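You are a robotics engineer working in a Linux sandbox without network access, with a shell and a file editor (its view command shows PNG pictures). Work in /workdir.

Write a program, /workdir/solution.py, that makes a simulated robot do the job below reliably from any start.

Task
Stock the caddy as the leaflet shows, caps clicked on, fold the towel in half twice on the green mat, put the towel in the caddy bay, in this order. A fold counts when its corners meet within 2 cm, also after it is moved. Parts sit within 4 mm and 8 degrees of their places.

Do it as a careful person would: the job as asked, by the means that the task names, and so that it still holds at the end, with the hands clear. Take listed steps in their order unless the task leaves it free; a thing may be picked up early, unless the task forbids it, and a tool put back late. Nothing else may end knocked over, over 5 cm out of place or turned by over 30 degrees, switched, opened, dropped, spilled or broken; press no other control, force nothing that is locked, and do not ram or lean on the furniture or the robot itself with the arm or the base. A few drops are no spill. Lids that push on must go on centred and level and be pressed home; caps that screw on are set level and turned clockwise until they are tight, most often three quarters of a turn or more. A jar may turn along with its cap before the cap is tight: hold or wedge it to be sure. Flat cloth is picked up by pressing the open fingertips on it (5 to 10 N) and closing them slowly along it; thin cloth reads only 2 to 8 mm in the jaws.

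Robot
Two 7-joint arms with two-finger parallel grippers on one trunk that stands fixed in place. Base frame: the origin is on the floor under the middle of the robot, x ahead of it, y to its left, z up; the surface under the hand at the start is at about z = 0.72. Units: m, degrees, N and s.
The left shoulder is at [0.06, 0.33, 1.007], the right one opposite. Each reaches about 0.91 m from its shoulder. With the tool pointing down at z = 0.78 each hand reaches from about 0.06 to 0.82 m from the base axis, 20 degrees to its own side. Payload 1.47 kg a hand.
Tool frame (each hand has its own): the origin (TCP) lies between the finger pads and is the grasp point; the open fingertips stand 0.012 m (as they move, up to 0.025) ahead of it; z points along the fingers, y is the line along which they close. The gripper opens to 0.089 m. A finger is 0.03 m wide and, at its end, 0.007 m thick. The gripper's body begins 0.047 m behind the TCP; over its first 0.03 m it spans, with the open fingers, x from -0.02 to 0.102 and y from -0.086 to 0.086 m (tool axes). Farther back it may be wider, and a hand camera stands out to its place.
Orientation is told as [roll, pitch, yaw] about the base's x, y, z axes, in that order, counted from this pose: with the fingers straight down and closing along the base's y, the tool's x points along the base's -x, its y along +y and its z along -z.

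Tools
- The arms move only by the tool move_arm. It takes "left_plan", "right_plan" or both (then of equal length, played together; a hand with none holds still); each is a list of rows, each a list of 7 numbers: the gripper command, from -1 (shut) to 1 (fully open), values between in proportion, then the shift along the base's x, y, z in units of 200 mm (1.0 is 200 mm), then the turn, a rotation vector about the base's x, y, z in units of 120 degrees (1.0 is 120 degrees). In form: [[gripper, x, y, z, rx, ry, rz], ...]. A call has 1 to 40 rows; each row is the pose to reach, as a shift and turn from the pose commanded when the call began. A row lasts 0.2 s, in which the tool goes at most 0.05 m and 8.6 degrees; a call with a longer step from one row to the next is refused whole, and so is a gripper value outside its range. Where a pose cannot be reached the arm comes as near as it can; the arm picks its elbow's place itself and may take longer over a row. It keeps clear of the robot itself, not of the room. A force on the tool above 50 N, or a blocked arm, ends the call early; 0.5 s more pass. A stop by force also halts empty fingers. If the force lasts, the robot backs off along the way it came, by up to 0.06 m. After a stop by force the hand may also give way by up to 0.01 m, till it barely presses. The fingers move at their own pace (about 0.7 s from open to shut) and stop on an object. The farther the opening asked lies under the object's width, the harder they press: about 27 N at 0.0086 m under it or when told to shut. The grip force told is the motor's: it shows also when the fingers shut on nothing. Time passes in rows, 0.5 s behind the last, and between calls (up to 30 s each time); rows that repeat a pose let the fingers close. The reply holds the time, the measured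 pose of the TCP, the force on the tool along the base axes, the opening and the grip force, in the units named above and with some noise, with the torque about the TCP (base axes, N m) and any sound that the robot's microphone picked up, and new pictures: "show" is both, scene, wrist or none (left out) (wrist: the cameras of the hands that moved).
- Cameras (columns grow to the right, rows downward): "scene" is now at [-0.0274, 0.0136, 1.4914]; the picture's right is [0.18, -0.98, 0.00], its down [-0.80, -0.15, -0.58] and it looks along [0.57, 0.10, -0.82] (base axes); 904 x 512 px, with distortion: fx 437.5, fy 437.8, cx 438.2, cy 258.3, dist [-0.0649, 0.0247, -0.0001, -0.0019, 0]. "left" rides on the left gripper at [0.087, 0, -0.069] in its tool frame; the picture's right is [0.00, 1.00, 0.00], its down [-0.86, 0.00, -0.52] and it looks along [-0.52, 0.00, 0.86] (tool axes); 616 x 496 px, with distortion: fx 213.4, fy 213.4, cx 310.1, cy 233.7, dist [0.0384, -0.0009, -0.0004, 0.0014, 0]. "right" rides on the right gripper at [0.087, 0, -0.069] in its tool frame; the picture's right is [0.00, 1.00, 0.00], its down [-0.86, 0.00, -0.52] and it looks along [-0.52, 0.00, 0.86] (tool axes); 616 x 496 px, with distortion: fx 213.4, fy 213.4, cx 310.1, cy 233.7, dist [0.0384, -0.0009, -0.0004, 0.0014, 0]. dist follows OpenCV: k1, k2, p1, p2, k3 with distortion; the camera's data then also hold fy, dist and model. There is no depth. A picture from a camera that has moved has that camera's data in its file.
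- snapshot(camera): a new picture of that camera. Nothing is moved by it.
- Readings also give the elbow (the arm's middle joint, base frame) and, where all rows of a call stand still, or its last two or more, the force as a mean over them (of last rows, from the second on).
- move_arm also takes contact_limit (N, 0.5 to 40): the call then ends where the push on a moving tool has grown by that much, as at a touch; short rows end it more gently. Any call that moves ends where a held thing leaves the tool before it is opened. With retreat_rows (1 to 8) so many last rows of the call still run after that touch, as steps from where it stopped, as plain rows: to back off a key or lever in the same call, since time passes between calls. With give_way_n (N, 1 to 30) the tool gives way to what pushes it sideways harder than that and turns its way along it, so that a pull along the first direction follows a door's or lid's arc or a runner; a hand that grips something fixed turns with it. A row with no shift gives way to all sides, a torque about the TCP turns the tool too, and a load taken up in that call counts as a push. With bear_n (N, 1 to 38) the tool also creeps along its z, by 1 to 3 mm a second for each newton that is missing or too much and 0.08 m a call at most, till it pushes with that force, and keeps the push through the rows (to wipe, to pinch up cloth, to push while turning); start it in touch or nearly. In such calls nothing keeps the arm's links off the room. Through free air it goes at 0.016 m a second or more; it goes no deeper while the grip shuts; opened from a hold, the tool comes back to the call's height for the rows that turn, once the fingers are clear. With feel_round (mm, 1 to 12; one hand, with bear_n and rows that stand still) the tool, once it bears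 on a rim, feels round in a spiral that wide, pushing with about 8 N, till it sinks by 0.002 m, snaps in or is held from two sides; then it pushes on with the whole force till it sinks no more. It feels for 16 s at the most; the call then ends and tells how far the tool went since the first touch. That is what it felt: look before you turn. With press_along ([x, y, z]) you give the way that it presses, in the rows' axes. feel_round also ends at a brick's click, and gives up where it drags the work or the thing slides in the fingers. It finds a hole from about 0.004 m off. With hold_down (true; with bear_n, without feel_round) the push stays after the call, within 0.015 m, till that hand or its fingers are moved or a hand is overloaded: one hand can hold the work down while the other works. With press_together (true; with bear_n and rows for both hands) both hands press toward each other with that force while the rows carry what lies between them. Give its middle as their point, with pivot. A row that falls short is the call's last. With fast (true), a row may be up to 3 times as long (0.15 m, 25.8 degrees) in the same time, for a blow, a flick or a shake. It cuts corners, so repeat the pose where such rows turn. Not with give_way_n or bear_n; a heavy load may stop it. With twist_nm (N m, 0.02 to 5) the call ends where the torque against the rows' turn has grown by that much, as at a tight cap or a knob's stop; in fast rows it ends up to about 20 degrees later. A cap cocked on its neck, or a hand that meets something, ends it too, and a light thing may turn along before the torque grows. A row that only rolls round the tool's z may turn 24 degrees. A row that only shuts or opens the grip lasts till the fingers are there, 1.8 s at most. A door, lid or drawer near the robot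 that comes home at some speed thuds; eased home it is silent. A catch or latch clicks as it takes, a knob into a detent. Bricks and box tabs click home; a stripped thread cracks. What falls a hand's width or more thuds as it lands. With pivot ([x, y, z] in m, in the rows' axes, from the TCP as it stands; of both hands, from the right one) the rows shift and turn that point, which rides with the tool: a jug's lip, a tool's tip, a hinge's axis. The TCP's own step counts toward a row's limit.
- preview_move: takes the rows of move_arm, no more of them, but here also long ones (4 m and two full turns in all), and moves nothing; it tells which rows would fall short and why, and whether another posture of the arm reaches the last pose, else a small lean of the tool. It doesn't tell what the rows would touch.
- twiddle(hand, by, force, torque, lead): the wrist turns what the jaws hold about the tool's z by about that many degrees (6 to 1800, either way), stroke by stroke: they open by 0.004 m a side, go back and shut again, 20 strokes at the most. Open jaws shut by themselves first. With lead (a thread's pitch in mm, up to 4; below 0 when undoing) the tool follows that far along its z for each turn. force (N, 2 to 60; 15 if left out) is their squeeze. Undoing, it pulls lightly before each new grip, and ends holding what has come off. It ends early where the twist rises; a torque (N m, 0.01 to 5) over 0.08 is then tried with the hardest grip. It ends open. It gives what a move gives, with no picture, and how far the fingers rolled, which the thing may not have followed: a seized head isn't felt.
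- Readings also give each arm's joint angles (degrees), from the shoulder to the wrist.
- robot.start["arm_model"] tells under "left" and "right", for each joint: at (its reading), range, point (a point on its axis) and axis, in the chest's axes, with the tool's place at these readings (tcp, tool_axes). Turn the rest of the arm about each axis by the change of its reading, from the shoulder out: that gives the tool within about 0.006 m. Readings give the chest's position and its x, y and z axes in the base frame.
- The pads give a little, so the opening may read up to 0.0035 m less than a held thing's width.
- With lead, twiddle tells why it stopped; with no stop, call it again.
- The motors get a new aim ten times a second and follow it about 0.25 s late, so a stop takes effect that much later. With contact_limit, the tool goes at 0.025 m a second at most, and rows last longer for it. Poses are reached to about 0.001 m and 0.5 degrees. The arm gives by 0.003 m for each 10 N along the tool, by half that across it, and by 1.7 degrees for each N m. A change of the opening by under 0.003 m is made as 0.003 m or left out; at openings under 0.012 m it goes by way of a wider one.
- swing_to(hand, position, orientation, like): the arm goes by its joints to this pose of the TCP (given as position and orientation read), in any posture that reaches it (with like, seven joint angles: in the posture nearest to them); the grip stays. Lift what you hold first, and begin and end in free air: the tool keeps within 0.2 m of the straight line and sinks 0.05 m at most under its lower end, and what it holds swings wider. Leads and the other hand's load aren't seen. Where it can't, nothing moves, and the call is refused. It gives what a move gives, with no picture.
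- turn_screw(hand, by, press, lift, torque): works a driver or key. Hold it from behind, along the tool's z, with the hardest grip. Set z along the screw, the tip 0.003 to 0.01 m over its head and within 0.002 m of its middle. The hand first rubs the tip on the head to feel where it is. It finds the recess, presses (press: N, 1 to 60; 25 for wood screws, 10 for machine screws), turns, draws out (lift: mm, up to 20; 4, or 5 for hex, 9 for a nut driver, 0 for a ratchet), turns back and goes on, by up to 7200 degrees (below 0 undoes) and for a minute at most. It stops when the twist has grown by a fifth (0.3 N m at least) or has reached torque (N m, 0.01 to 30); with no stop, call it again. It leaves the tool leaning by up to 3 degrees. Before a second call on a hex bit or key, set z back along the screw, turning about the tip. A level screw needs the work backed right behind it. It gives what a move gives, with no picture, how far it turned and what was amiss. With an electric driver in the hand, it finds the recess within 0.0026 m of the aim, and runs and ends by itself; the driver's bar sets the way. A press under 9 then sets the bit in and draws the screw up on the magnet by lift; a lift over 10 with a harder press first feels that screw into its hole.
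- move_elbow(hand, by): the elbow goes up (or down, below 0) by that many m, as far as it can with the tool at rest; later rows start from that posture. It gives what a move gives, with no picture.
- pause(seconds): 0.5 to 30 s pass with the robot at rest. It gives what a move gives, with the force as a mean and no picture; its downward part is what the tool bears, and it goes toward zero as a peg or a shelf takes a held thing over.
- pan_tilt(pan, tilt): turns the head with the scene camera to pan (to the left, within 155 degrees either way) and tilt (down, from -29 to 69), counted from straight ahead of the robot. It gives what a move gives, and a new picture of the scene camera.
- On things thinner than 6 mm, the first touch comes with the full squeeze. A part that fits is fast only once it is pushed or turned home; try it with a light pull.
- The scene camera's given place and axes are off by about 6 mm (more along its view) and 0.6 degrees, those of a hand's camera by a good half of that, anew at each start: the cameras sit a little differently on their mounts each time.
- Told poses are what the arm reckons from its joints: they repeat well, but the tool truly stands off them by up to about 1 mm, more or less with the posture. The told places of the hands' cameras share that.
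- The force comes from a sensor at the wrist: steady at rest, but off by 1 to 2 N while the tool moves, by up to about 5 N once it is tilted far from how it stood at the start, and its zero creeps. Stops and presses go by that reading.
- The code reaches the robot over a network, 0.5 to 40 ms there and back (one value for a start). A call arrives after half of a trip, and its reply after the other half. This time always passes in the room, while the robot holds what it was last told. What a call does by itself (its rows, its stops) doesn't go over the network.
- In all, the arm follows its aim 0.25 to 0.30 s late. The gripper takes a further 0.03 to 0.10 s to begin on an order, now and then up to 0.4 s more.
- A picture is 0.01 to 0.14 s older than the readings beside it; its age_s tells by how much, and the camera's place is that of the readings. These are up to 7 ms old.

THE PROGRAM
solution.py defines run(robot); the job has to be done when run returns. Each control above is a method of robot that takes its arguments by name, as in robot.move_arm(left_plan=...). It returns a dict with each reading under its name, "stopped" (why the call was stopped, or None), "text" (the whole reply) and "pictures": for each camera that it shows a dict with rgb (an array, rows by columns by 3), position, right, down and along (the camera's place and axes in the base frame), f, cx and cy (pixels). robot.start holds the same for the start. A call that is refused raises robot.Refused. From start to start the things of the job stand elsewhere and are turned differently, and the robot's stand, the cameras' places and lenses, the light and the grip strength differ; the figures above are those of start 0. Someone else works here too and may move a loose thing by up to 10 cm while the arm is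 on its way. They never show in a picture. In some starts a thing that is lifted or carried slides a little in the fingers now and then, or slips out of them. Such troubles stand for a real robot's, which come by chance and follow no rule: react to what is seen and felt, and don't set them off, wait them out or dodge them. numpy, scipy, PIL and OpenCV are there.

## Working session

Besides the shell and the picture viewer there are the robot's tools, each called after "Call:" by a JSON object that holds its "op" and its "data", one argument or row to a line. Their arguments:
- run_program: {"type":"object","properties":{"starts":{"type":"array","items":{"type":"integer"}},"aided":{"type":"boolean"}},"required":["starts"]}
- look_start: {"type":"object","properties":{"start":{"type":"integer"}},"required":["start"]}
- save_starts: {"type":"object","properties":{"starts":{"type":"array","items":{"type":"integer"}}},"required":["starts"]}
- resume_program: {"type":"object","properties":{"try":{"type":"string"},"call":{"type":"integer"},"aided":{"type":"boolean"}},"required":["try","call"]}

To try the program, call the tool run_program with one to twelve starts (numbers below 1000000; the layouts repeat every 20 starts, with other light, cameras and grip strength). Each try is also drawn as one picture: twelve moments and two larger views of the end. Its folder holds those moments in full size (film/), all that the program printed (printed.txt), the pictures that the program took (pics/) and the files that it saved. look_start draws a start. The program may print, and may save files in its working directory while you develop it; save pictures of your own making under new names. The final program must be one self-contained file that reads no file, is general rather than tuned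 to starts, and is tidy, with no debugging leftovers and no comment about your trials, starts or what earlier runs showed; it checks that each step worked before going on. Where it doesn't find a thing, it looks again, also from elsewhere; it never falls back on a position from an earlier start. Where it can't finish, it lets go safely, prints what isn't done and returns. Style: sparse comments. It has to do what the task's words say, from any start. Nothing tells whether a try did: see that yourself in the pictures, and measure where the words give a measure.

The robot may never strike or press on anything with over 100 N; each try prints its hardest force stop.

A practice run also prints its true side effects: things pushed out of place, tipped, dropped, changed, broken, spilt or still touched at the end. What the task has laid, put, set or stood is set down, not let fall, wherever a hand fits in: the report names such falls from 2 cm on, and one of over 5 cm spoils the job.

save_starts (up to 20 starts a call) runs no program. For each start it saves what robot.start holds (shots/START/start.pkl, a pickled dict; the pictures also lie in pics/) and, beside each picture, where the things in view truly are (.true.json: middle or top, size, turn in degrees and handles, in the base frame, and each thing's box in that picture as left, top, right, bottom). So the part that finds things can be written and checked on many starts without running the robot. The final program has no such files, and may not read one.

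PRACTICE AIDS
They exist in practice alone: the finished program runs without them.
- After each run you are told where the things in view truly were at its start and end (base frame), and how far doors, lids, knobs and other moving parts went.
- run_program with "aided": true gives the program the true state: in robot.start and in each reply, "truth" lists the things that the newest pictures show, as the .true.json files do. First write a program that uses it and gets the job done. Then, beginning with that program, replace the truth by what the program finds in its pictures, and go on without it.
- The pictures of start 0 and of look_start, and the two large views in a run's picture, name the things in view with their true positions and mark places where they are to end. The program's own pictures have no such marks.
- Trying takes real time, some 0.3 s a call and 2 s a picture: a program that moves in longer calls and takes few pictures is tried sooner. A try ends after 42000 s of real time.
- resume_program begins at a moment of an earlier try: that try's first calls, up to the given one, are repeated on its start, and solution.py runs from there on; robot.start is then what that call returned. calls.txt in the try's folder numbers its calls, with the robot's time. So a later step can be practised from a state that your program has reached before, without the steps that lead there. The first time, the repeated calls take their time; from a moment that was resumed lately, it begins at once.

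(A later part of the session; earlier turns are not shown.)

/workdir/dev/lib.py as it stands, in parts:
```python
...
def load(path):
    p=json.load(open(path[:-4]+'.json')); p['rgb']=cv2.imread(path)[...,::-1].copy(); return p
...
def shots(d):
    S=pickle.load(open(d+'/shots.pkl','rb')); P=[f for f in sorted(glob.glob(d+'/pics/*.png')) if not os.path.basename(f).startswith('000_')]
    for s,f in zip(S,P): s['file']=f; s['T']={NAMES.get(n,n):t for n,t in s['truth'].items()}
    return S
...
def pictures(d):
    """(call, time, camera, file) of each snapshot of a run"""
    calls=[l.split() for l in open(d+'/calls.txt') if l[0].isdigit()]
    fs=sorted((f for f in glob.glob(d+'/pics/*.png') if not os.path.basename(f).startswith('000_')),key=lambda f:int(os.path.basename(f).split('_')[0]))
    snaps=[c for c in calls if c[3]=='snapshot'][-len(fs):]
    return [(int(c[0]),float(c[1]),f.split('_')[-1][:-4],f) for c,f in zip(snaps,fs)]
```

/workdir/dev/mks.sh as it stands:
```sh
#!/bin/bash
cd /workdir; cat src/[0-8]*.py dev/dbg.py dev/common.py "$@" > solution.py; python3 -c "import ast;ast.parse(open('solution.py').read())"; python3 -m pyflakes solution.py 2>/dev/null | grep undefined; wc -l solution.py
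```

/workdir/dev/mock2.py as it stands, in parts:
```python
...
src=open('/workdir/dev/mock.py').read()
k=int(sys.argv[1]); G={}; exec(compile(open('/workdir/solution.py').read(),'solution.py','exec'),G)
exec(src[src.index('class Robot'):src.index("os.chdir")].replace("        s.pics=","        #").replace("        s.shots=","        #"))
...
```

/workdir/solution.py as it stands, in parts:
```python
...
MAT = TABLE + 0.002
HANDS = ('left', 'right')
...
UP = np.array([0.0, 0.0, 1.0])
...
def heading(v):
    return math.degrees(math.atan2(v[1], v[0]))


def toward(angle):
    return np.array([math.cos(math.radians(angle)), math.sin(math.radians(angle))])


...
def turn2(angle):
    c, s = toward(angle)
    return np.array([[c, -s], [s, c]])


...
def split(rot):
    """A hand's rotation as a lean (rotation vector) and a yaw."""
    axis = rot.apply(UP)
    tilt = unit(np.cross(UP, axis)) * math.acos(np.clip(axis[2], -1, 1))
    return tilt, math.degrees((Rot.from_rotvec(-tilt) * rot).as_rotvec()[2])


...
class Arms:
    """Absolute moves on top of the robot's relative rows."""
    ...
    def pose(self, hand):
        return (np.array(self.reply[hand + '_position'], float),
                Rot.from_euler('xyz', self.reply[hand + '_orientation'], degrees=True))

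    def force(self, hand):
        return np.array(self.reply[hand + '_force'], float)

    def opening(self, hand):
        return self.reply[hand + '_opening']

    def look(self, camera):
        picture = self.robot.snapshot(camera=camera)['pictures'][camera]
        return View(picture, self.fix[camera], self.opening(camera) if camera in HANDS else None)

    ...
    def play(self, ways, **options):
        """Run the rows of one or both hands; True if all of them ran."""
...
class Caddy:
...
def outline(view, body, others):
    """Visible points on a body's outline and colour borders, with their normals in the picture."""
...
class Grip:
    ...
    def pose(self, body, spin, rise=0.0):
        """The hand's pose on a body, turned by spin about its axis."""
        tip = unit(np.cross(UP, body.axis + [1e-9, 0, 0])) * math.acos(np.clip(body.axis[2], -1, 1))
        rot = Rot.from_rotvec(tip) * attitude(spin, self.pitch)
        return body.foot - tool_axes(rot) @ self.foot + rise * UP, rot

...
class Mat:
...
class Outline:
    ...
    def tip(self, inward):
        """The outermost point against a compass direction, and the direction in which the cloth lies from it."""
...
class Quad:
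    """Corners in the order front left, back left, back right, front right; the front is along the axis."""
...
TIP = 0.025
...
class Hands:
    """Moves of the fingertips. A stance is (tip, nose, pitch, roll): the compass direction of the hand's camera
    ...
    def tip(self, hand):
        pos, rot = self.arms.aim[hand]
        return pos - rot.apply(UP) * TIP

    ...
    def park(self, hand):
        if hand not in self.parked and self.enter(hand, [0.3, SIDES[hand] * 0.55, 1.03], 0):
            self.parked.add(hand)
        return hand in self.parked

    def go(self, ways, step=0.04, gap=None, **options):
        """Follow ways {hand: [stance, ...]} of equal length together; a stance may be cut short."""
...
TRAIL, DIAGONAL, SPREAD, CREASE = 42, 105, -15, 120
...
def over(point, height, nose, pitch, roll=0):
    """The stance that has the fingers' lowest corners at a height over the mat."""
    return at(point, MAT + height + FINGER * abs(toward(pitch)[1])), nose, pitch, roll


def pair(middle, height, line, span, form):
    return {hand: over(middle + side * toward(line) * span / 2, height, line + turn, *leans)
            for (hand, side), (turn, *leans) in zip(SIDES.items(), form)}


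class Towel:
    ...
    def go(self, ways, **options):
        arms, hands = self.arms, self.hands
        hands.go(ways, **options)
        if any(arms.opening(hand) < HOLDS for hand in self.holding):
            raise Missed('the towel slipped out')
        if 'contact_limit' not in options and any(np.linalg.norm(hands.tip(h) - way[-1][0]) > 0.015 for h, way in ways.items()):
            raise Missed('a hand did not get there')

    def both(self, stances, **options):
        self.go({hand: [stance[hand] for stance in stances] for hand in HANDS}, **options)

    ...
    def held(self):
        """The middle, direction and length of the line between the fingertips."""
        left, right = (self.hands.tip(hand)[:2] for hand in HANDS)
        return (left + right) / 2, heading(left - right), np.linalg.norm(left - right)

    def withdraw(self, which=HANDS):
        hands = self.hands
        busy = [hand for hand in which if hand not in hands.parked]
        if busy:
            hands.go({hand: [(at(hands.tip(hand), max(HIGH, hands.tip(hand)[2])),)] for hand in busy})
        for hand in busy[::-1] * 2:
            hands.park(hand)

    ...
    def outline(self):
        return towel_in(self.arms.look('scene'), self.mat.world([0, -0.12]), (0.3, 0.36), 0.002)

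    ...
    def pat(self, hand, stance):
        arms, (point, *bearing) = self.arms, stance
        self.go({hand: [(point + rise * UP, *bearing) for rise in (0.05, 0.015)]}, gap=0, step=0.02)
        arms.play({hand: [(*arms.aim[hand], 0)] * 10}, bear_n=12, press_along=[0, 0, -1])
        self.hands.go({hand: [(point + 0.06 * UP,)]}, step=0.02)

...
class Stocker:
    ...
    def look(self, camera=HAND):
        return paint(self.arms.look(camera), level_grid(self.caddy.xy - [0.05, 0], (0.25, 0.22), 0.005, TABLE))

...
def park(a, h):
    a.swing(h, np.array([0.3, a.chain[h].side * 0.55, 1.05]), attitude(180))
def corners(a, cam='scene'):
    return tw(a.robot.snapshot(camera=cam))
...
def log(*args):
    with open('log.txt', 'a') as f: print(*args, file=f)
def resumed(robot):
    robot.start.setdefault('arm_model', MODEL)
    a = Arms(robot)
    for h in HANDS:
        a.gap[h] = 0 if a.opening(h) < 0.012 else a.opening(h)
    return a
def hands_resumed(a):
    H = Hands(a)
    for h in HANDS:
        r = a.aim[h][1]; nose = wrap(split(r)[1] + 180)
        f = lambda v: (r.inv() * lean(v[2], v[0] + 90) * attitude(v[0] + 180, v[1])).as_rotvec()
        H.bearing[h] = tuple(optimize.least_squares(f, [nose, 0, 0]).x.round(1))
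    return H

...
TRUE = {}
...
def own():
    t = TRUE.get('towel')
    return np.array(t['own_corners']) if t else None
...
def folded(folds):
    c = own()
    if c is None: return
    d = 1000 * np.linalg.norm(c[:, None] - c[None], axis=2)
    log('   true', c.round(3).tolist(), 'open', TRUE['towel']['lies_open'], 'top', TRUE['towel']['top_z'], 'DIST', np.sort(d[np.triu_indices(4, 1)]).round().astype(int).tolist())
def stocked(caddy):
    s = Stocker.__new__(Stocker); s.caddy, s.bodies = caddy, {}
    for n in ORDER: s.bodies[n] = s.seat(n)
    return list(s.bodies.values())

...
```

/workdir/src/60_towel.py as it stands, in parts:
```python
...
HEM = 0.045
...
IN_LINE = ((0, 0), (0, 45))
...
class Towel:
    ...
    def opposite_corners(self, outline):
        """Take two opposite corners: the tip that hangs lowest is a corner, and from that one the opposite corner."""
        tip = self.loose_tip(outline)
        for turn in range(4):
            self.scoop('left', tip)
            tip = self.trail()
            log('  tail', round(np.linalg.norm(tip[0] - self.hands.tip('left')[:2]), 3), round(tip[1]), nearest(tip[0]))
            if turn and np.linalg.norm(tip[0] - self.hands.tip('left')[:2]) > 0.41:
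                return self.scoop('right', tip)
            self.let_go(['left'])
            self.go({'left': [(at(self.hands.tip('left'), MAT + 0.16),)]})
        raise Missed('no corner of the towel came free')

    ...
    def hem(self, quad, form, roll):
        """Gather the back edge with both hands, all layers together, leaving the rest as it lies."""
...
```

```bash
cd /workdir && cat dev/t35.py dev/t36b.py dev/lib.py; ls runs/035_start202 runs/035_start202/pics | head -120; grep -n "" runs/035_start202/log.txt | sed -n '30,200p' | cut -c1-220
```

```text
exec(open('/workdir/dev/lib.py').read())
# top-down views of the towel at each STEP after the first, and the end
def ortho(s,c,half=.16,z=MAT+.004,px=200):
    v=view_of(s); g=level_grid(c,half,2*half/px,z)[::-1,::-1]
    im=v.sample(v.rgb,g).copy(); t=s['T'].get('towel')
    if t:
        for k,p in enumerate(t['own_corners']):
            q=v.on_level(v.project(np.array(p)),z); u=(int(px/2-(q[1]-c[1])/half*px/2),int(px/2-(q[0]-c[0])/half*px/2))
            cv2.circle(im,u,2,[(255,0,0),(0,0,255),(255,0,255),(0,0,0)][k],-1)
    return im
if __name__=='__main__' and len(sys.argv)>1:
    ims=[]
    for d in runs(sys.argv[1]):
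        if len(sys.argv)>2 and d.split('start')[-1] not in sys.argv[2].split(','): continue
        S=pickle.load(open(d+'/shots.pkl','rb')); P=pictures(d)
        # match by order of Arms.look calls: use times
        files={}
        for c,t,cam,f in P: files.setdefault((round(t,1),cam),f)
        ST=pickle.load(open(d+'/states.pkl','rb')); sc=[s for s in S if s['camera']=='scene']
        fs=[(t,f) for c,t,cam,f in P if cam=='scene']
        row=[]
        for t in [x['t'] for x in ST[1:]]+[sc[-1]['t']]:
            s=min(sc,key=lambda s:abs(s['t']-t)); s['T']=s['truth']; s['file']=min(fs,key=lambda x:abs(x[0]-t))[1]
            if 'towel' not in s['T']: continue
            im=ortho(s,np.array(s['T']['towel']['centre'][:2]),.24 if not row else .17); cv2.putText(im,d[-3:]+' %d'%t,(2,12),0,.4,(0,0,0),1); row.append(im)
        ims+=(row+[row[0]*0]*8)[:8]
    save('a',tile(ims,8))
exec(open('/workdir/dev/lib.py').read())
ims=[]
for d in runs('036'):
    L=open(d+'/log.txt').read().split('\n'); S=pickle.load(open(d+'/shots.pkl','rb')); P=pictures(d)
    for l in L:
        if l.startswith('STEP') and 'folds 1' in l:
            t1=float(l.split()[1])
            for cam in HANDS:
                c=[s for s in S if s['camera']==cam and t1<s['t']<t1+22]
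                if not c or 'towel' not in c[0]['truth']: continue
                s=c[0]; s['file']=min((p for p in P if p[2]==cam),key=lambda p:abs(p[1]-s['t']))[3]; v=view_of(s)
                C=np.array(s['truth']['towel']['own_corners']); k=np.argsort(np.linalg.norm(C-s['pose'][cam][0],axis=1))[:2]
                uv=v.project(C[k]); m=np.clip(uv.mean(0).astype(int),65,[550,430]); im=v.rgb[m[1]-65:m[1]+65,m[0]-65:m[0]+65]
                im=cv2.resize(im,None,fx=1.5,fy=1.5,interpolation=cv2.INTER_CUBIC)
                for q in uv: cv2.circle(im,tuple(((q-m+65)*1.5).astype(int).tolist()),2,(255,0,0),-1)
                cv2.putText(im,f'{d[-3:]}{cam[0]} {1000*np.linalg.norm(C[k[0]]-C[k[1]]):.0f}',(2,12),0,.45,(255,255,255),1); ims.append(im)
save('a',tile(ims,8))
import glob,pickle,json,sys,os,time,re
for _f in sorted(glob.glob('/workdir/src/[0-8]*.py')): exec(compile(open(_f).read(),_f,'exec'))
def save(n,im): cv2.imwrite('/workdir/tmp/'+n+'.png',np.ascontiguousarray(im[...,::-1]) if im.ndim==3 else im)
def tile(ims,cols):
    H=max(i.shape[0] for i in ims);W=max(i.shape[1] for i in ims)
    ims=[cv2.copyMakeBorder(i,0,H-i.shape[0],0,W-i.shape[1],0) for i in ims]
    while len(ims)%cols: ims.append(ims[0]*0)
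    return np.vstack([np.hstack(ims[k:k+cols]) for k in range(0,len(ims),cols)])
def load(path):
    p=json.load(open(path[:-4]+'.json')); p['rgb']=cv2.imread(path)[...,::-1].copy(); return p
def runs(prefix): return sorted(glob.glob(f'/workdir/runs/{prefix}_start*'),key=lambda d:int(d.split('start')[-1]))
NAMES={'air duster can':'can','wipes pot':'pot','blue spray bottle':'blue bottle','green spray bottle':'green bottle','swab tube':'swab tube','keyboard brush':'brush','label remover bottle':'remover','blue spray cap':'blue cap','green spray cap':'green cap','red spray cap':'red cap','teal pot lid':'lid'}
def shots(d):
    S=pickle.load(open(d+'/shots.pkl','rb')); P=[f for f in sorted(glob.glob(d+'/pics/*.png')) if not os.path.basename(f).startswith('000_')]
    for s,f in zip(S,P): s['file']=f; s['T']={NAMES.get(n,n):t for n,t in s['truth'].items()}
    return S
def view_of(s): return View(load(s['file']),s['fix'],s['gap'])
def pictures(d):
    """(call, time, camera, file) of each snapshot of a run"""
    calls=[l.split() for l in open(d+'/calls.txt') if l[0].isdigit()]
    fs=sorted((f for f in glob.glob(d+'/pics/*.png') if not os.path.basename(f).startswith('000_')),key=lambda f:int(os.path.basename(f).split('_')[0]))
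    snaps=[c for c in calls if c[3]=='snapshot'][-len(fs):]
    return [(int(c[0]),float(c[1]),f.split('_')[-1][:-4],f) for c,f in zip(snaps,fs)]
runs/035_start202:
calls.txt
film
film.png
log.txt
pics
printed.txt
shots.pkl
solution.py
states.pkl

runs/035_start202/pics:
000_left.json
000_left.png
000_right.json
000_right.png
000_scene.json
000_scene.png
004_scene.json
004_scene.png
008_right.json
008_right.png
010_right.json
010_right.png
012_right.json
012_right.png
015_right.json
015_right.png
017_right.json
017_right.png
019_right.json
019_right.png
022_right.json
022_right.png
024_right.json
024_right.png
027_right.json
027_right.png
029_right.json
029_right.png
032_right.json
032_right.png
034_right.json
034_right.png
045_right.json
045_right.png
047_right.json
047_right.png
061_right.json
061_right.png
063_right.json
063_right.png
081_right.json
081_right.png
083_right.json
083_right.png
103_right.json
103_right.png
105_right.json
105_right.png
116_right.json
116_right.png
118_right.json
118_right.png
128_right.json
128_right.png
130_right.json
130_right.png
146_right.json
146_right.png
148_right.json
148_right.png
165_right.json
165_right.png
167_right.json
167_right.png
176_right.json
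176_right.png
178_right.json
178_right.png
187_right.json
187_right.png
189_right.json
189_right.png
200_scene.json
200_scene.png
202_left.json
202_left.png
204_left.json
204_left.png
206_left.json
206_left.png
210_right.json
210_right.png
213_right.json
213_right.png
215_right.json
215_right.png
218_scene.json
218_scene.png
222_left.json
222_left.png
231_scene.json
231_scene.png
233_scene.json
233_scene.png
239_left.json
239_left.png
247_left.json
247_left.png
256_scene.json
256_scene.png
258_scene.json
258_scene.png
262_right.json
262_right.png
273_scene.json
273_scene.png
278_right.json
278_right.png
30:  seen [-1.0 -0.0 0.0 tilt 0] 0.52 0.57 160.6
31:  seen [-1.0 -0.0 0.0 tilt 0] 0.51 0.57 161.4
32:   foot over goal [-0.5  0.2 -0.3]
33:plan green cap pitch -15 foot [0.007 0.    0.041] -165 -165 [ 0.649 -0.309  0.808] [0. 0. 1.]
34:  ## MOVED blue bottle [0.393, -0.152, 0.772] -> [0.648, -0.239, 0.777] tilt 0 yaw -2.0 -1.0 between 161.4 182.5
35:  seen [0.8 0.2 0.5 tilt 0] 0.63 0.8 182.5
36:  seen [1.0 0.2 0.5 tilt 0] 0.62 0.79 183.4
37:   foot over goal [0.6 0.2 0.8]
38:    pushed [ 0.8  0.2 -1.4] [-6.1  0.2 18.7] 1
39:plan blue cap pitch 15 foot [-0.007  0.     0.041] -165 -165 [ 0.646 -0.238  0.808] [0. 0. 1.]
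40:  ## MOVED green cap [0.37, -0.242, 0.733] -> [0.65, -0.309, 0.821] tilt 0 yaw -146.0 -149.0 between 183.4 208.0
41:  seen [0.4 -0.0 0.5 tilt 0] 0.56 0.73 208.0
42:  seen [0.6 0.2 0.5 tilt 0] 0.56 0.72 208.8
43:   foot over goal [ 0.4 -0.2  1.1]
44:    pushed [ 0.7  0.3 -1.7] [-3.2 -0.4 23.6] 1
45:plan remover pitch 0 foot [0.    0.    0.062] -165 -165 [ 0.579 -0.321  0.725] [0. 0. 1.]
46:  ## MOVED blue cap [0.34, -0.101, 0.733] -> [0.647, -0.239, 0.821] tilt 0 yaw 177.0 178.0 between 208.8 234.9
47:  seen [-0.0 0.2 0.5 tilt 0] 0.58 0.76 234.9
48:  seen [-0.0 0.2 0.5 tilt 0] 0.58 0.76 235.7
49:   foot over goal [ 0.2  0.2 -0.5]
50:plan brush pitch 0 foot [0.    0.    0.083] -105 -105 [ 0.578 -0.275  0.725] [0. 0. 1.]
51:  ## MOVED remover [0.39, -0.065, 0.757] -> [0.579, -0.321, 0.762] tilt 0 yaw 38.0 38.0 between 235.7 254.0
52:  seen [-0.4 1.2 0.0 tilt 0] 0.51 0.77 254.0
53:  seen [-0.2 1.2 0.0 tilt 0] 0.5 0.76 254.8
54:   foot over goal [ 0.1  0.3 -0.3]
55:plan swab tube pitch 15 foot [-0.015  0.     0.069] -270 -255 [ 0.576 -0.229  0.725] [0. 0. 1.]
56:  ## MOVED brush [0.384, -0.356, 0.76] -> [0.578, -0.276, 0.765] tilt 0 yaw -135.0 -135.0 between 254.8 273.8
57:  seen [0.2 0.2 0.0 tilt 0] 0.35 0.74 273.8
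58:  seen [-0.0 0.4 0.0 tilt 0] 0.35 0.74 274.7
59:   foot over goal [ 0.1  0.2 -0. ]
60:STOCKED 288.4
61:mat [0.5604 0.2497] -0.14 [0.4599 0.3998] {'scene': [-0.0007, -0.0063, 0.0027, -0.0004, -0.0038, 0.0024], 'left': [0.0009, -0.0021, 0.0005, 0.0052, 0.0026, -0.004], 'right': [-0.0007, 0.0012, 0.0053, 0.0055, 0.0054, -
62:STEP 319.2 folds 0
63:   true [[0.535, 0.346, 0.723], [0.598, 0.261, 0.76], [0.581, 0.204, 0.723], [0.371, 0.29, 0.723]] open 0.3 top 0.776 DIST [70, 112, 149, 173, 227, 232]
64:   quad [[0.621, 0.364], [0.357, 0.371], [0.397, 0.236], [0.567, 0.17]] sides [0.264 0.141 0.182 0.201] skew 0.034 gaps [0.024 0.059 0.009 0.03 ] filled 0.892
65:  scoop left [0.346 0.29 ] 4 from [0.362 0.297] -7 true corner 3 at 25 z 0.723
66:   pinch 339.9 {'left': 0.0029}
67:   towel [[0.332, 0.016, 0.897], [0.298, -0.037, 0.808], [0.37, 0.055, 0.97], [0.346, 0.064, 1.179]] open 0.15 top 1.209 sides [0.286 0.109 0.2   0.211]
68:  tail 0.405 35 true corner 1 at 5 z 0.725
69:  scoop left [0.436 0.121] 34 from [0.439 0.122] 35 true corner 1 at 1 z 0.725
70:   !! 364.5 ['stopped in row 2 (left hand): the held thing left the tool; the commanded pose is now the measured one'] [[22, 18, 9, 137, -64, 28, 123]]
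71:   pinch 367.2 {'left': 0.0}
72:  scoop left [0.438 0.119] 33 from [0.439 0.122] 35 true corner 1 at 1 z 0.725
73:   pinch 382.7 {'left': 0.0029}
74:   towel [[0.329, 0.05, 0.938], [0.342, 0.073, 1.211], [0.367, 0.045, 0.871], [0.288, 0.061, 0.764]] open 0.15 top 1.211 sides [0.179 0.274 0.342 0.134]
75:  tail 0.414 28 true corner 3 at 4 z 0.724
76:  scoop right [0.377 0.18 ] 27 from [0.381 0.18 ] 28 true corner 3 at 0 z 0.724
77:   pinch 414.7 {'right': 0.0029}
78:   span 0.441 [0.0029, 0.0029]
79:  seams {'left': 10, 'right': 26} right ['true corner 2 at 4 z 0.723', 'true corner 0 at 4 z 0.723']
80:  scoop right [0.408 0.295] 15 from [0.418 0.281] 13 true corner 0 at 1 z 0.723
81:   pinch 439.5 {'right': 0.0064}
82:   span 0.237 [0.0029, 0.0072]
83:   towel [[0.637, 0.086, 1.109], [0.705, 0.354, 1.113], [0.715, 0.337, 0.782], [0.62, 0.088, 0.791]] open 0.09 top 1.123 sides [0.318 0.277 0.332 0.267]
84:STEP 461.9 folds 0
85:   true [[0.337, 0.168, 0.731], [0.406, 0.44, 0.736], [0.736, 0.336, 0.723], [0.647, 0.052, 0.723]] open 0.92 top 0.746 DIST [281, 298, 331, 346, 433, 457]
86:   quad [[0.737, 0.334], [0.403, 0.44], [0.35, 0.163], [0.649, 0.052]] sides [0.351 0.282 0.319 0.295] skew 0.036 gaps [0.005 0.008 0.005 0.006] filled 0.990
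87:   pinch 484.8 {'left': 0.0067, 'right': 0.0024}
88:   span 0.253 [0.0029, 0.0024]
89:   towel [[0.689, 0.203, 0.765], [0.518, 0.436, 0.777], [0.56, 0.452, 0.779], [0.689, 0.187, 0.767]] open 0.13 top 0.939 sides [0.016 0.289 0.045 0.295]
90:STEP 502.1 folds 1
91:   true [[0.653, 0.178, 0.723], [0.487, 0.425, 0.723], [0.49, 0.425, 0.725], [0.653, 0.177, 0.725]] open 0.51 top 0.74 DIST [2, 4, 296, 297, 298, 298]
92:   quad [[0.355, 0.337], [0.505, 0.08], [0.652, 0.176], [0.491, 0.425]] sides [0.297 0.176 0.297 0.162] skew 0.007 gaps [0.006 0.005 0.004 0.003] filled 1.009
93:   !! 517.0 ['stopped in row 2 (right hand): the held thing left the tool; the commanded pose is now the measured one'] [[15, 38, 0, 100, -4, 45, 51], [26, 39, 18, 109, -141, 16, 143]]
94:   pinch 518.0 {'left': 0.0067, 'right': 0.0045}
95:placed mean [0.508 0.404 0.738] rel [[19, -22, 12], [-21, 21, -15], [-18, 21, -13], [20, -21, 17]] max xy 59 3d 67 open 0.26 top 0.771 o 0.0067 0.0045
96:combed mean [0.49  0.436 0.729] rel [[4, 10, 6], [-3, -11, -6], [0, -11, -5], [0, 12, 4]] max xy 23 3d 25 open 0.29 top 0.742 o 0.0397 0.0403
97:STEP 542.1 folds 2
98:   true [[0.494, 0.447, 0.736], [0.487, 0.425, 0.723], [0.49, 0.425, 0.724], [0.49, 0.448, 0.734]] open 0.29 top 0.742 DIST [3, 5, 25, 25, 26, 26]
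99:   quad [[0.321, 0.363], [0.413, 0.225], [0.568, 0.319], [0.489, 0.449]] sides [0.166 0.181 0.152 0.189] skew 0.015 gaps [0.021 0.007 0.003 0.001] filled 1.023
100:   pinch 563.5 {'left': 0.0128, 'right': 0.0077}
101:hang mean [ 0.546 -0.025  0.78 ] rel [[-26, 9, 13], [18, -5, -4], [14, -5, -2], [-5, 0, -5]] max xy 47 3d 50 open 0.07 top 0.922 o 0.012 0.0072
102:laid mean [ 0.566 -0.026  0.732] rel [[-10, 11, 10], [11, -7, -6], [9, -5, -5], [-11, 0, 1]] max xy 28 3d 32 open 0.21 top 0.772 o 0.012 0.0072
103:combed mean [ 0.566 -0.026  0.732] rel [[-10, 12, 10], [11, -6, -6], [9, -5, -5], [-11, 1, 1]] max xy 28 3d 32 open 0.25 top 0.752 o 0.0301 0.0301
104:END 585.9
105:   true [[0.556, -0.014, 0.742], [0.577, -0.032, 0.726], [0.575, -0.031, 0.727], [0.555, -0.025, 0.733]] open 0.25 top 0.752 DIST [2, 14, 22, 24, 30, 32]
```

```bash
cd /workdir && sed -i 's/\[:2\]) > 0.41:/[:2]) > 0.38:/' src/60_towel.py && grep -n "0.38:" src/60_towel.py; sed -n '270,280p' runs/035_start202/calls.txt | cut -c1-150; python3 - <<'E'
import pickle
for s in (202,214,208,211,204):
    S=pickle.load(open(f'runs/035_start{s}/states.pkl','rb'))
    x=[q for q in S if q['folds']==1][0]
    r=lambda v:[round(float(a),4) for a in v]
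    print(s,x['t'],r(x['mat']),r(x['caddy']),{k:r(v) for k,v in x['fix'].items()})
E
cat src/20_caddy.py | head -60; cat dev/harness.py | head -120
```

```text
195:            if turn and np.linalg.norm(tip[0] - self.hands.tip('left')[:2]) > 0.38:
270 494.0 s move_arm
271 495.3 s move_arm
272 497.7 s move_arm
273 500.4 s swing_to
274 502.1 s swing_to
275 502.2 s snapshot
276 505.5 s swing_to
277 508.1 s swing_to
278 510.9 s move_arm
279 510.9 s snapshot
280 512.0 s move_arm
202 502.1 [0.5604, 0.2497, -0.1443, 0.4599, 0.3998] [0.6442, -0.1692, 1.902] {'left': [0.0009, -0.0021, 0.0005, 0.0052, 0.0026, -0.004], 'right': [-0.0007, 0.0012, 0.0053, 0.0055, 0.0054, -0.0041], 'scene': [-0.0007, -0.0063, 0.0027, -0.0004, -0.0038, 0.0024]}
214 504.5 [0.6094, 0.1496, 0.0384, 0.4591, 0.3992] [0.7016, -0.3037, 2.5645] {'left': [-0.0014, -0.0026, -0.0007, -0.0046, -0.0102, 0.0074], 'right': [0.001, -0.0008, 0.003, -0.004, 0.0004, 0.0023], 'scene': [0.0015, 0.0003, -0.0066, 0.0059, -0.0064, -0.0016]}
208 479.0 [0.5601, 0.2492, -0.2475, 0.4571, 0.3975] [0.6379, -0.1643, 2.258] {'left': [0.002, -0.0014, 0.0024, 0.0019, 0.0046, 0.0025], 'right': [0.003, -0.0021, 0.0023, 0.0027, 0.0103, -0.0049], 'scene': [-0.0067, -0.0063, 0.012, 0.0114, -0.0096, -0.0074]}
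211 606.6 [0.5597, 0.1995, -0.4284, 0.4599, 0.3998] [0.6467, -0.2066, -1.8425] {'left': [0.0003, -0.0008, 0.0022, 0.0001, -0.0014, -0.0035], 'right': [0.0027, 0.001, 0.0, 0.0012, -0.0005, -0.0049], 'scene': [0.0009, 0.0042, -0.0065, 0.0075, -0.0149, -0.0168]}
204 480.3 [0.6086, 0.3007, 0.0012, 0.4575, 0.3985] [0.7119, -0.1067, 0.4819] {'left': [0.0027, -0.0028, 0.0001, 0.0017, 0.0025, -0.0024], 'right': [0.0032, -0.0027, 0.0041, 0.0034, -0.0072, 0.0034], 'scene': [-0.0001, -0.0034, 0.0051, 0.002, -0.0045, -0.0113]}

# ---------------------------------------------------------------- the caddy

# Caddy axes: u toward the row of large holes, v toward the bay. Holes as (u, v, radius), after the leaflet.
HOLES = {
    'can': (0.072, -0.0693, 0.0277), 'pot': (0.072, -0.1395, 0.0267),
    'blue bottle': (0.0, -0.0693, 0.0207), 'green bottle': (0.0, -0.1395, 0.0207),
    'swab tube': (-0.0701, -0.0571, 0.0155), 'brush': (-0.0701, -0.1032, 0.0135), 'remover': (-0.0701, -0.1493, 0.0155),
}
CADDY_HALF = np.array([0.116, 0.175])
CADDY_TOP = TABLE + 0.036
CADDY_FLOOR = TABLE + 0.005
PLATE = np.array([0.0, -0.104])
BAY = np.array([0.0, 0.070])
BAY_HALF = np.array([0.111, 0.1])


class Caddy:
    def __init__(self, x, y, yaw):
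        self.xy, self.yaw = np.array([x, y], float), float(yaw)

    def world(self, uv):
        return self.xy + np.asarray(uv, float) @ turn2(self.yaw).T

    def local(self, xy):
        return (np.asarray(xy, float) - self.xy) @ turn2(self.yaw)

    def hole(self, name):
        return self.world(HOLES[name][:2])

    def ground(self, xy):
        """The height of what a thing at these places rests on."""
        uv = self.local(xy)
        sunk = (np.abs(uv - BAY) < BAY_HALF).all(-1)
        around = np.where(xy[..., 1] > self.xy[1] + 0.21, MAT, TABLE)
        return np.where((np.abs(uv) > CADDY_HALF).any(-1), around, np.where(sunk, CADDY_FLOOR, CADDY_TOP))


def lifted(xy, z):
    return np.concatenate([xy, np.broadcast_to(z, xy.shape[:-1])[..., None]], -1)


def level_grid(centre, half, cell, z):
    xs, ys = (np.arange(c - h, c + h + cell / 2, cell) for c, h in zip(centre, np.broadcast_to(half, 2)))
    return lifted(np.stack(np.meshgrid(xs, ys, indexing='ij'), -1), z)


def log_grey(view, blur=0.7):
    return np.log(cv2.GaussianBlur(view.rgb.astype(np.float32).mean(2), (0, 0), blur) + 6)


def spot_caddy(view, centre, half, yaws):
    """Match the pattern of holes in a picture; returns the caddy and the match (up to 1)."""
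    cell = 0.002
    grid = level_grid(centre, np.add(half, 0.14), cell, CADDY_TOP)
    image = view.sample(log_grey(view), grid, 5.5)
    patch = level_grid((0, 0), 0.14, cell, 0)[..., :2]
    best = (-1.0, None)
    for yaw in yaws:
        uv = patch @ turn2(yaw) + PLATE
# kinematic clearances of the towel steps in all layouts: harness.py [NAME=value ...] [layouts]
import sys; sys.path.insert(0,'/workdir/dev')
exec(open('/workdir/dev/lib.py').read())
from scipy.spatial import cKDTree
for n in 'log corners spread_of folded brief'.split(): globals()[n]=lambda *a,**k: None
nearest=lambda p:''
import time
args=[a for a in sys.argv[1:] if '=' not in a]
for a in sys.argv[1:]:
    if '=' in a: exec(a)
L=pickle.load(open('/workdir/tmp/layouts.pkl','rb'))
S=pickle.load(open('/workdir/shots/0/start.pkl','rb'))
class Robot:
    class Refused(Exception): pass
    def __init__(s): s.start=S; s.r=dict(S,stopped=None); s.rows=[]; s.taut=None
    def state(s): return {h:(np.array(s.r[h+'_position']),Rot.from_euler('xyz',s.r[h+'_orientation'],degrees=True),s.r[h+'_opening']) for h in HANDS}
    def snapshot(s,camera): return {'pictures':{camera:S['pictures'][camera]}}
    def swing_to(s,hand,position,orientation,like=None):
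        s.r=dict(s.r,text=''); s.r[hand+'_position']=position; s.r[hand+'_orientation']=orientation; s.rows.append(s.state()); s.r['time_s']+=3; return s.r
    def move_arm(s,**kw):
        s0=s.state(); n=max(len(kw.get(h+'_plan',[])) for h in HANDS); s.r=dict(s.r,text='',stopped=None); s.r['time_s']+=0.5+0.2*n
        for h in HANDS:
            if h+'_plan' in kw:
                P=np.array(kw[h+'_plan']); assert 1<=len(P)<=40 and np.abs(P[:,0]).max()<=1
                Q=np.vstack([np.zeros(7),P]); assert np.linalg.norm(np.diff(Q[:,1:4],axis=0),axis=1).max()<=0.25001
                R=Rot.from_rotvec(np.radians(Q[:,4:]*120)); assert np.degrees((R[1:]*R[:-1].inv()).magnitude()).max()<=8.6
        for i in range(n):
            for h in HANDS:
                if h+'_plan' in kw:
                    p=np.array(kw[h+'_plan'][i])
                    s.r[h+'_position']=(s0[h][0]+p[1:4]*0.2).tolist()
                    s.r[h+'_orientation']=(Rot.from_rotvec(np.radians(p[4:]*120))*s0[h][1]).as_euler('xyz',degrees=True).tolist()
                    s.r[h+'_opening']=max(0.003,(p[0]+1)/2*0.089)
            if i%2==0 or i==n-1: s.rows.append(s.state())
            if 'contact_limit' in kw and 'left_plan' in kw and 'right_plan' in kw and s.taut:
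                st=s.state(); tips=[st[h][0]-st[h][1].apply(UP)*TIP for h in HANDS]
                if np.linalg.norm(tips[0]-tips[1])>s.taut[0]: s.taut.pop(0); s.r['stopped']='x'; break
        return s.r
def rect(c,size,yaw):
    g=level_grid((0,0),np.array(size)/2,0.002,0)[...,:2].reshape(-1,2)
    return Outline(np.array(c)+g@turn2(yaw).T,0.002,np.array([0,0,.77]))
def wedge(tip,nose):
    return rect(tip+0.05*2**.5*toward(nose),(.1,.1),nose+45)
WHERE={}
def judge(A,rows,bodies,caddy):
    WHERE.clear()
    worst=dict(hand=1,arm=1,part=1,caddy=1,j7=0,j4=180,ik=0,j6=0,tiltl=0,tiltr=0)
    for st in rows:
        sk,cl={},{}
        for h,(pos,rot,gap) in st.items():
            j=A.chain[h].posture(pos,rot,0,bent=10)
            cl[h]=pos+np.vstack(hand_points(gap))@tool_axes(rot).T
            worst['tilt'+h[0]]=max(worst['tilt'+h[0]],math.degrees(np.linalg.norm(split(rot)[0])))
            if j is None: worst['ik']+=1; WHERE['ik']=h[0]+str(((pos-at(m.xy,MAT))*100).round().astype(int).tolist()); continue
            p=A.chain[h].forward(np.radians(j))[2]; pts=[p[0],p[3],p[4],p[6],pos+rot.apply(UP)*0.12]
            sk[h]=np.vstack([np.linspace(a,b,10) for a,b in zip(pts,pts[1:])])
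            worst['j7']=max(worst['j7'],abs(j[6])); worst['j4']=min(worst['j4'],j[3]); worst['j6']=max(worst['j6'],abs(j[5]-40))
            full=cl[h]; tip=pos-rot.apply(UP)*TIP-at(m.xy,MAT); tag=h[0]+str((tip*100).round().astype(int).tolist()).replace(' ','')
            v=min(*(body_distance(full,b).min() for b in bodies),*(body_distance(sk[h][:31],b).min()-0.06 for b in bodies))
            if v<worst['part']: worst['part']=v; WHERE['part']=tag
            uv=caddy.local(full[:,:2]); outside=np.linalg.norm(np.maximum(np.abs(uv)-CADDY_HALF,0),axis=-1); inside=np.clip((BAY_HALF-np.abs(uv-BAY)).min(-1),0,1)
            v=np.hypot(outside+inside,np.maximum(full[:,2]-CADDY_TOP,0)).min()
            if v<worst['caddy']: worst['caddy']=v; WHERE['caddy']=tag
        v=cKDTree(cl['left']).query(cl['right'])[0].min()
        if v<worst['hand']: worst['hand']=v; WHERE['hand']=tag
        if len(sk)==2: worst['arm']=min(worst['arm'],cKDTree(sk['left']).query(sk['right'])[0].min())
    return worst
def show(k,name,w,t):
    print(f"{k:2d} {name:7s} t{t:3.0f}",' '.join(f"{n} {v*1000:4.0f}" for n,v in w.items() if n in('hand','arm','part','caddy')),' '.join(f"{n} {v:3.0f}" for n,v in w.items() if n not in('hand','arm','part','caddy')),*(f'{n}@{v}' for n,v in WHERE.items() if n=='ik' or w[n]<0.03))
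STEPS=globals().get('STEPS','open,openl,once,twice,carry').split(',')
for k in [int(a) for a in args] or (0,2,6,9,10,14,17):
    r=Robot(); A=Arms(r); H=Hands(A); caddy=Caddy(*L[k]['caddy'])
    s=Stocker.__new__(Stocker); s.caddy,s.bodies=caddy,{}
    for n in ORDER: s.bodies[n]=s.seat(n)
    bodies=list(s.bodies.values())
    T=Towel(A,H,caddy,bodies); m=T.mat=Mat(*L[k]['mat'],0,.46,.40); T.unmoved=lambda o:None
    for h in HANDS: H.park(h)
    def towel_in(view,centre,half,cell,z=0):
        if cell==0.001: return wedge(centre,LAST)
        return QUEUE.pop(0)()
    _s=Towel.scoop
    def scoop(hand,tip,skew=0,square=False):
        globals()['LAST']=tip[1]; _s(T,hand,tip,skew,square); globals()['LAST']=CREASE-135
    T.scoop=scoop
    def apex():
        c=(H.tip('right')[:2]+H.tip('left')[:2])/2+.21*toward(DIAGONAL+90)
        return Outline(np.vstack([wedge(c+s*.04*toward(DIAGONAL),DIAGONAL-90-5*s).points for s in (-1,1)]),.002,np.array([0,0,.77]))
    tail=lambda:wedge(m.world([-.225,-.2])+.1*toward(42),42)
    def whole(hand):
        sc=[0.05*(hand=='left'),0.05*(hand=='right')]
        globals()['seam']=lambda *a: sc.pop(0)
        T.opposite_corners(rect(m.world([-.03,0.03]),(.2,.2),30)); T.short_edge(); T.lay_out()
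    FLAT=m.world([-.165,.045])+.15*toward(SPREAD)
    def smooth():
        tips=T.free_edge(rect(FLAT,(.36,.3),SPREAD))
        for hand in HANDS[::-1]: T.scoop(hand,tips[hand])
        T.lay_out()
    sc=m.world(globals().get('STRIP',[-0.055,-0.01]))
    for name,taut,queue,f in (('open',[.43,.25],[tail]*3+[apex],lambda:whole('right')),('openl',[.43,.25],[tail]*3+[apex],lambda:whole('left')),
        ('once',[.26],[],lambda:T.fold_once(rect(FLAT,(.36,.3),SPREAD).quad(SPREAD,0))),
        ('twice',[],[],lambda:T.fold_twice(rect(sc,(.3,.18),CREASE).quad(CREASE,0))),
        ('carry',[],[],lambda:T.carry(rect(sc+.075*toward(CREASE),(.15,.18),CREASE).quad(CREASE,0)))):
        if name not in STEPS: continue
        r.rows=[]; r.taut=taut; QUEUE=queue; t0=r.r['time_s']
        try: f(); T.withdraw()
        except Missed as e: print('MISSED',e); T.holding=set(); T.withdraw()
        show(k,name,judge(A,r.rows,bodies,caddy),r.r['time_s']-t0)
```

```bash
cd /workdir
cat > dev/res.py <<'E'

RES = {502.1: ([0.5604, 0.2497, -0.1443, 0.4599, 0.3998], [0.6442, -0.1692, 1.902], {'left': [0.0009, -0.0021, 0.0005, 0.0052, 0.0026, -0.004], 'right': [-0.0007, 0.0012, 0.0053, 0.0055, 0.0054, -0.0041], 'scene': [-0.0007, -0.0063, 0.0027, -0.0004, -0.0038, 0.0024]}),
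       504.5: ([0.6094, 0.1496, 0.0384, 0.4591, 0.3992], [0.7016, -0.3037, 2.5645], {'left': [-0.0014, -0.0026, -0.0007, -0.0046, -0.0102, 0.0074], 'right': [0.001, -0.0008, 0.003, -0.004, 0.0004, 0.0023], 'scene': [0.0015, 0.0003, -0.0066, 0.0059, -0.0064, -0.0016]}),
       479.0: ([0.5601, 0.2492, -0.2475, 0.4571, 0.3975], [0.6379, -0.1643, 2.258], {'left': [0.002, -0.0014, 0.0024, 0.0019, 0.0046, 0.0025], 'right': [0.003, -0.0021, 0.0023, 0.0027, 0.0103, -0.0049], 'scene': [-0.0067, -0.0063, 0.012, 0.0114, -0.0096, -0.0074]}),
       606.6: ([0.5597, 0.1995, -0.4284, 0.4599, 0.3998], [0.6467, -0.2066, -1.8425], {'left': [0.0003, -0.0008, 0.0022, 0.0001, -0.0014, -0.0035], 'right': [0.0027, 0.001, 0.0, 0.0012, -0.0005, -0.0049], 'scene': [0.0009, 0.0042, -0.0065, 0.0075, -0.0149, -0.0168]}),
       480.3: ([0.6086, 0.3007, 0.0012, 0.4575, 0.3985], [0.7119, -0.1067, 0.4819], {'left': [0.0027, -0.0028, 0.0001, 0.0017, 0.0025, -0.0024], 'right': [0.0032, -0.0027, 0.0041, 0.0034, -0.0072, 0.0034], 'scene': [-0.0001, -0.0034, 0.0051, 0.002, -0.0045, -0.0113]})}
def resume_towel(robot):
    a = resumed(robot); H = hands_resumed(a); H.parked = set(HANDS)
    mat, caddy, fix = RES[min(RES, key=lambda t: abs(t - robot.start['time_s']))]
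    a.fix.update({k: np.array(v) for k, v in fix.items()})
    caddy = Caddy(*caddy)
    T = Towel(a, H, caddy, stocked(caddy)); T.mat = Mat(*mat); T.folds = 1
    return a, H, T
def guarded(f):
    def run(robot):
        try: f(robot)
        except Exception:
            log(traceback.format_exc()); print('CRASH')
    return run
def rel(a, tag, cam='scene', axis=CREASE):
    """true corners relative to the lowest one, along the strip / across it / up, in mm"""
    a.look(cam); c = own()
    d = c - c[c[:, 2].argmin()]; order = np.argsort(c[:, 2])
    r = np.c_[d[:, :2] @ turn2(axis), d[:, 2]] * 1000; D = 1000 * np.linalg.norm(c[:, None] - c[None], axis=2)
    log(f"{tag:10s} t{a.reply['time_s']}", c[order[0]].round(3), {int(k): r[k].round().astype(int).tolist() for k in order[1:]}, 'max %.0f' % D.max(), 'top', TRUE['towel']['top_z'], 'o', a.opening('left'), a.opening('right'))
    return c
E
cat > dev/e37.py <<'E'

def reach_of(gap):
    return 0.0255 - 0.05 + math.sqrt(0.05 ** 2 - ((gap - 0.02) / 2) ** 2)
def probe(T, point, nose, tag, force=4, hand='left'):
    a = T.arms
    T.go({hand: [over(point, 0.03, nose, 0)]}, gap=0)
    T.go({hand: [over(point, 0.009, nose, 0)]}, step=0.012)
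    f0 = a.force(hand)[2]
    a.play({hand: [(*a.aim[hand], 0)] * 10}, bear_n=force, press_along=[0, 0, -1])
    pos, rot = a.pose(hand)
    log('  probe', tag, 'z %.1f' % (1000 * ((pos - rot.apply(UP) * TIP)[2] - MAT)), 'F', a.force(hand), 'f0', f0, 'tilt %.1f' % math.degrees(np.linalg.norm(split(rot)[0])), 't', a.reply['time_s'])
    T.hands.go({hand: [over(point, 0.03, nose, 0)]})
def stroke(T, middle, line, span, form, way, wide=0.075, roll=5):
    a = T.arms
    T.both([pair(middle, h, line, span, form, roll) for h in (0.05, 0.011)], gap=0.012, step=0.02)
    press = {'bear_n': 6, 'press_along': [0, 0, -1]}
    a.play({h: [(*a.aim[h], 0.012)] * 6 for h in HANDS}, **press)
    log('  pinned', [(round(1000 * (T.hands.tip(h)[2] - MAT), 1), a.force(h)) for h in HANDS])
    gaps = np.linspace(0.012, wide, 11)
    rows = {}
    for h in HANDS:
        pos, rot = a.aim[h]; side = rot.apply([0, 1, 0]); side *= np.sign(side[:2] @ way)
        rows[h] = [(pos + side * (g - 0.012) / 2 + rot.apply(UP) * (reach_of(g) - reach_of(0.012)), rot, late) for g, late in zip([*gaps[1:], wide], gaps)]
    a.play(rows, **press)
    log('  stroked', [(round(1000 * (T.hands.tip(h)[2] - MAT), 1), a.force(h), a.opening(h)) for h in HANDS])
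    rel(a, 'stroked', 'left')
    T.hands.go({h: [(T.hands.tip(h) + 0.05 * UP,)] for h in HANDS}, step=0.02)

@guarded
def run(robot):
    a, H, T = resume_towel(robot)
    quad = T.outline().quad(CREASE, 0.004); c = own(); folded(1)
    K = [c[np.argsort(np.linalg.norm(c[:, :2] - quad.corners[k], axis=1))[:2], :2].mean(0) for k in (2, 3)]
    log('quad', quad.corners.round(3).tolist(), 'K', np.round(K, 4).tolist())
    axis = heading(K[1] - K[0]); way, out = toward(axis), toward(axis - 90)
    T.enter({'left': over(K[1], 0, axis - 90, 0)})
    T.go({'left': [over(K[1] - 0.03 * out, 0.07, axis - 90, 0)]}, gap=0.06); a.look('left')
    probe(T, K[1] + 0.03 * way - 0.03 * out, axis - 90, 'mat')
    probe(T, K[1] - 0.05 * way - 0.04 * out, axis - 90, '2 plies')
    probe(T, K[1] - 0.003 * way + 0.005 * out, axis - 90, '2 plies, 10x10')
    T.go({'left': [over(K[0] - 0.03 * out, 0.07, axis - 90, 0)]}, gap=0.06); rel(a, 'probed', 'left')
    quad.corners[2], quad.corners[3] = K
    quad = Quad(quad.corners, quad.outline)
    T.unmoved = lambda o: None
    enter = T.enter; T.enter = lambda s: enter({'right': s['right']})
    T.hem(quad, IN_LINE, 5)
    rel(a, 'hem', 'left')
    edge, goal = quad.back[::-1], quad.front[::-1]
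    middle, line, span = T.held()
    turned = heading(goal[0] - goal[1]); way = toward(turned + 90)
    end = goal[0] + (middle - edge[0]) @ toward(line) * toward(turned) - (HEM + 0.003) * way
    radius = np.linalg.norm(end - middle) / 2
    T.both([pair(middle + (end - middle) * (1 - toward(angle)[0]) / 2, 0.015 + 0.85 * radius * toward(angle)[1],
                 line + (turned - line) * angle / 180, span, IN_LINE, 5) for angle in range(30, 180, 20)] + [pair(end, 0.01, turned, span, IN_LINE, 5)], step=0.02)
    rel(a, 'placed', 'right')
    T.holding = set()
    a.play({hand: [(*a.aim[hand], 0.04)] for hand in HANDS})
    T.both([pair(end, 0.06, turned, span, IN_LINE, 5)], step=0.02)
    rel(a, 'released', 'right'); a.look('left'); a.look('scene')
    T.both([pair(end - 0.03 * way, 0.06, turned, span + 0.015, IN_LINE, 5)], gap=0.012)
    stroke(T, end - 0.03 * way, turned, span + 0.015, IN_LINE, way)
    rel(a, 'lifted', 'right'); a.look('left')
    T.pat(goal[0] - 0.016 * way - (span / 2 + 0.027) * toward(turned), turned, span + 0.015, IN_LINE)
    rel(a, 'patted', 'right')
    T.withdraw(['right'])
    T.go({'left': [over(K[1] - 0.03 * out, 0.07, axis - 90, 0)]}, gap=0.06); a.look('left')
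    probe(T, K[1] - 0.05 * way - 0.04 * out, axis - 90, '4 plies')
    probe(T, K[1] - 0.003 * way + 0.005 * out, axis - 90, '4 plies, 10x10')
    probe(T, K[1] - 0.003 * way + 0.005 * out, axis - 90, '4 plies, 10x10, 10 N', 10)
    T.go({'left': [over(K[1] + 0.10 * way, 0.03, axis, 0)]}, gap=0.06); a.look('left')
    T.withdraw(); rel(a, 'end')
E
dev/mks.sh dev/res.py dev/e37.py; cat dev/mock2.py; cat > dev/mock3.py <<'E'
# crash test of a resume experiment with the kinematic robot and a stored picture
import sys,os,pickle,json,glob,re,numpy as np,cv2
src=open('/workdir/dev/harness.py').read()
os.makedirs('/workdir/tmp/mock',exist_ok=True); os.chdir('/workdir/tmp/mock'); open('log.txt','w')
exec(open('/workdir/solution.py').read())
S=pickle.load(open('/workdir/shots/2/start.pkl','rb'))
exec(src[src.index('class Robot'):src.index('def rect')])
d='/workdir/runs/035_start202'
sh=[s for s in pickle.load(open(d+'/shots.pkl','rb')) if s['camera']=='scene' and abs(s['t']-502.1)<.2][0]
def load(path):
    p=json.load(open(path[:-4]+'.json')); p['rgb']=cv2.imread(path)[...,::-1].copy(); return p
lib=open('/workdir/dev/lib.py').read(); exec(lib[lib.index('def pictures'):])
f=min((p for p in pictures(d) if p[2]=='scene'),key=lambda p:abs(p[1]-502.2))[3]
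class R(Robot):
    def snapshot(s,camera): return {'pictures':{camera:load(f)},'truth':list(sh['truth'].values())}
    def pause(s,seconds): return s.r
S['time_s']=502.1
r=R(); A=Arms(r); H=Hands(A)
for h in HANDS: H.park(h)
r.r['time_s']=502.1; r.start=r.r
run(r); print(open('log.txt').read()[-int(sys.argv[1]) if len(sys.argv)>1 else -1500:]); print('time',r.r['time_s']-502.1)
E
python3 dev/mock3.py
```

```text
2001 solution.py
# runs solution.py's stocking blind with ideal kinematics and ideal sight, to catch crashes
import sys,glob,json,pickle,numpy as np,os
from scipy.spatial.transform import Rotation as Rot
src=open('/workdir/dev/mock.py').read()
k=int(sys.argv[1]); G={}; exec(compile(open('/workdir/solution.py').read(),'solution.py','exec'),G)
exec(src[src.index('class Robot'):src.index("os.chdir")].replace("        s.pics=","        #").replace("        s.shots=","        #"))
Robot.snapshot=lambda s,camera:{'pictures':{camera:s.start['pictures'][camera]}}
T={}
for f in glob.glob(f'/workdir/shots/{k}/pics/*.true.json'): T.update({t['name']:t for t in json.load(open(f))['things']})
S=G['Stocker']; c=T['cleaning caddy']
G['TRUE'].update({G['NAMES'].get(n,n):dict(t,t=0) for n,t in T.items()})
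def survey(s): s.caddy=G['Caddy'](*c['centre'][:2],c['yaw']+90); s.hands.enter('right',[.5,-.2,.98],0)
def find(s): s.bodies.update({G['NAMES'][n]:G['Body'](G['NAMES'][n],G['at'](t['centre'],.72)) for n,t in T.items() if n in G['NAMES'] and G['NAMES'][n] not in s.placed})
def inspect(s,g): s.bodies[g.name]=g; return True
def push(s,l): s.arms.snaps+=1
S.survey,S.find_parts,S.confirm,S.inspect,S.push=survey,find,lambda s,b,r:b,inspect,push
G['paint']=lambda v,w:v
os.chdir('/workdir/tmp'); open('log.txt','w')
G['run'](Robot())

probed     t523.9 [0.653 0.178 0.723] {1: [297, 20, 0], 2: [295, 18, 2], 3: [-1, 1, 2]} max 298 top 0.74 o 0.06 0.0889
   pinch 535.3 {'left': 0.003, 'right': 0.003}
hem        t535.3 [0.653 0.178 0.723] {1: [297, 20, 0], 2: [295, 18, 2], 3: [-1, 1, 2]} max 298 top 0.74 o 0.003 0.003
placed     t539.4 [0.653 0.178 0.723] {1: [297, 20, 0], 2: [295, 18, 2], 3: [-1, 1, 2]} max 298 top 0.74 o 0.003 0.003
released   t541.2 [0.653 0.178 0.723] {1: [297, 20, 0], 2: [295, 18, 2], 3: [-1, 1, 2]} max 298 top 0.74 o 0.04 0.04
  pinned [(np.float64(11.0), array([0., 0., 0.])), (np.float64(21.6), array([0., 0., 0.]))]
  stroked [(np.float64(5.7), array([0., 0., 0.]), np.float64(0.075)), (np.float64(18.7), array([0., 0., 0.]), np.float64(0.075))]
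stroked    t547.4000000000002 [0.653 0.178 0.723] {1: [297, 20, 0], 2: [295, 18, 2], 3: [-1, 1, 2]} max 298 top 0.74 o 0.075 0.075
lifted     t548.5000000000002 [0.653 0.178 0.723] {1: [297, 20, 0], 2: [295, 18, 2], 3: [-1, 1, 2]} max 298 top 0.74 o 0.075 0.075
patted     t554.0000000000002 [0.653 0.178 0.723] {1: [297, 20, 0], 2: [295, 18, 2], 3: [-1, 1, 2]} max 298 top 0.74 o 0.003 0.003
  probe 4 plies z 9.0 F [0. 0. 0.] f0 0.0 tilt 0.0 t 563.5000000000002
  probe 4 plies, 10x10 z 9.0 F [0. 0. 0.] f0 0.0 tilt 0.0 t 568.5000000000002
  probe 4 plies, 10x10, 10 N z 9.0 F [0. 0. 0.] f0 0.0 tilt 0.0 t 573.3000000000003
end        t581.4000000000004 [0.653 0.178 0.723] {1: [297, 20, 0], 2: [295, 18, 2], 3: [-1, 1, 2]} max 298 top 0.74 o 0.06 0.003

time 79.30000000000041
```

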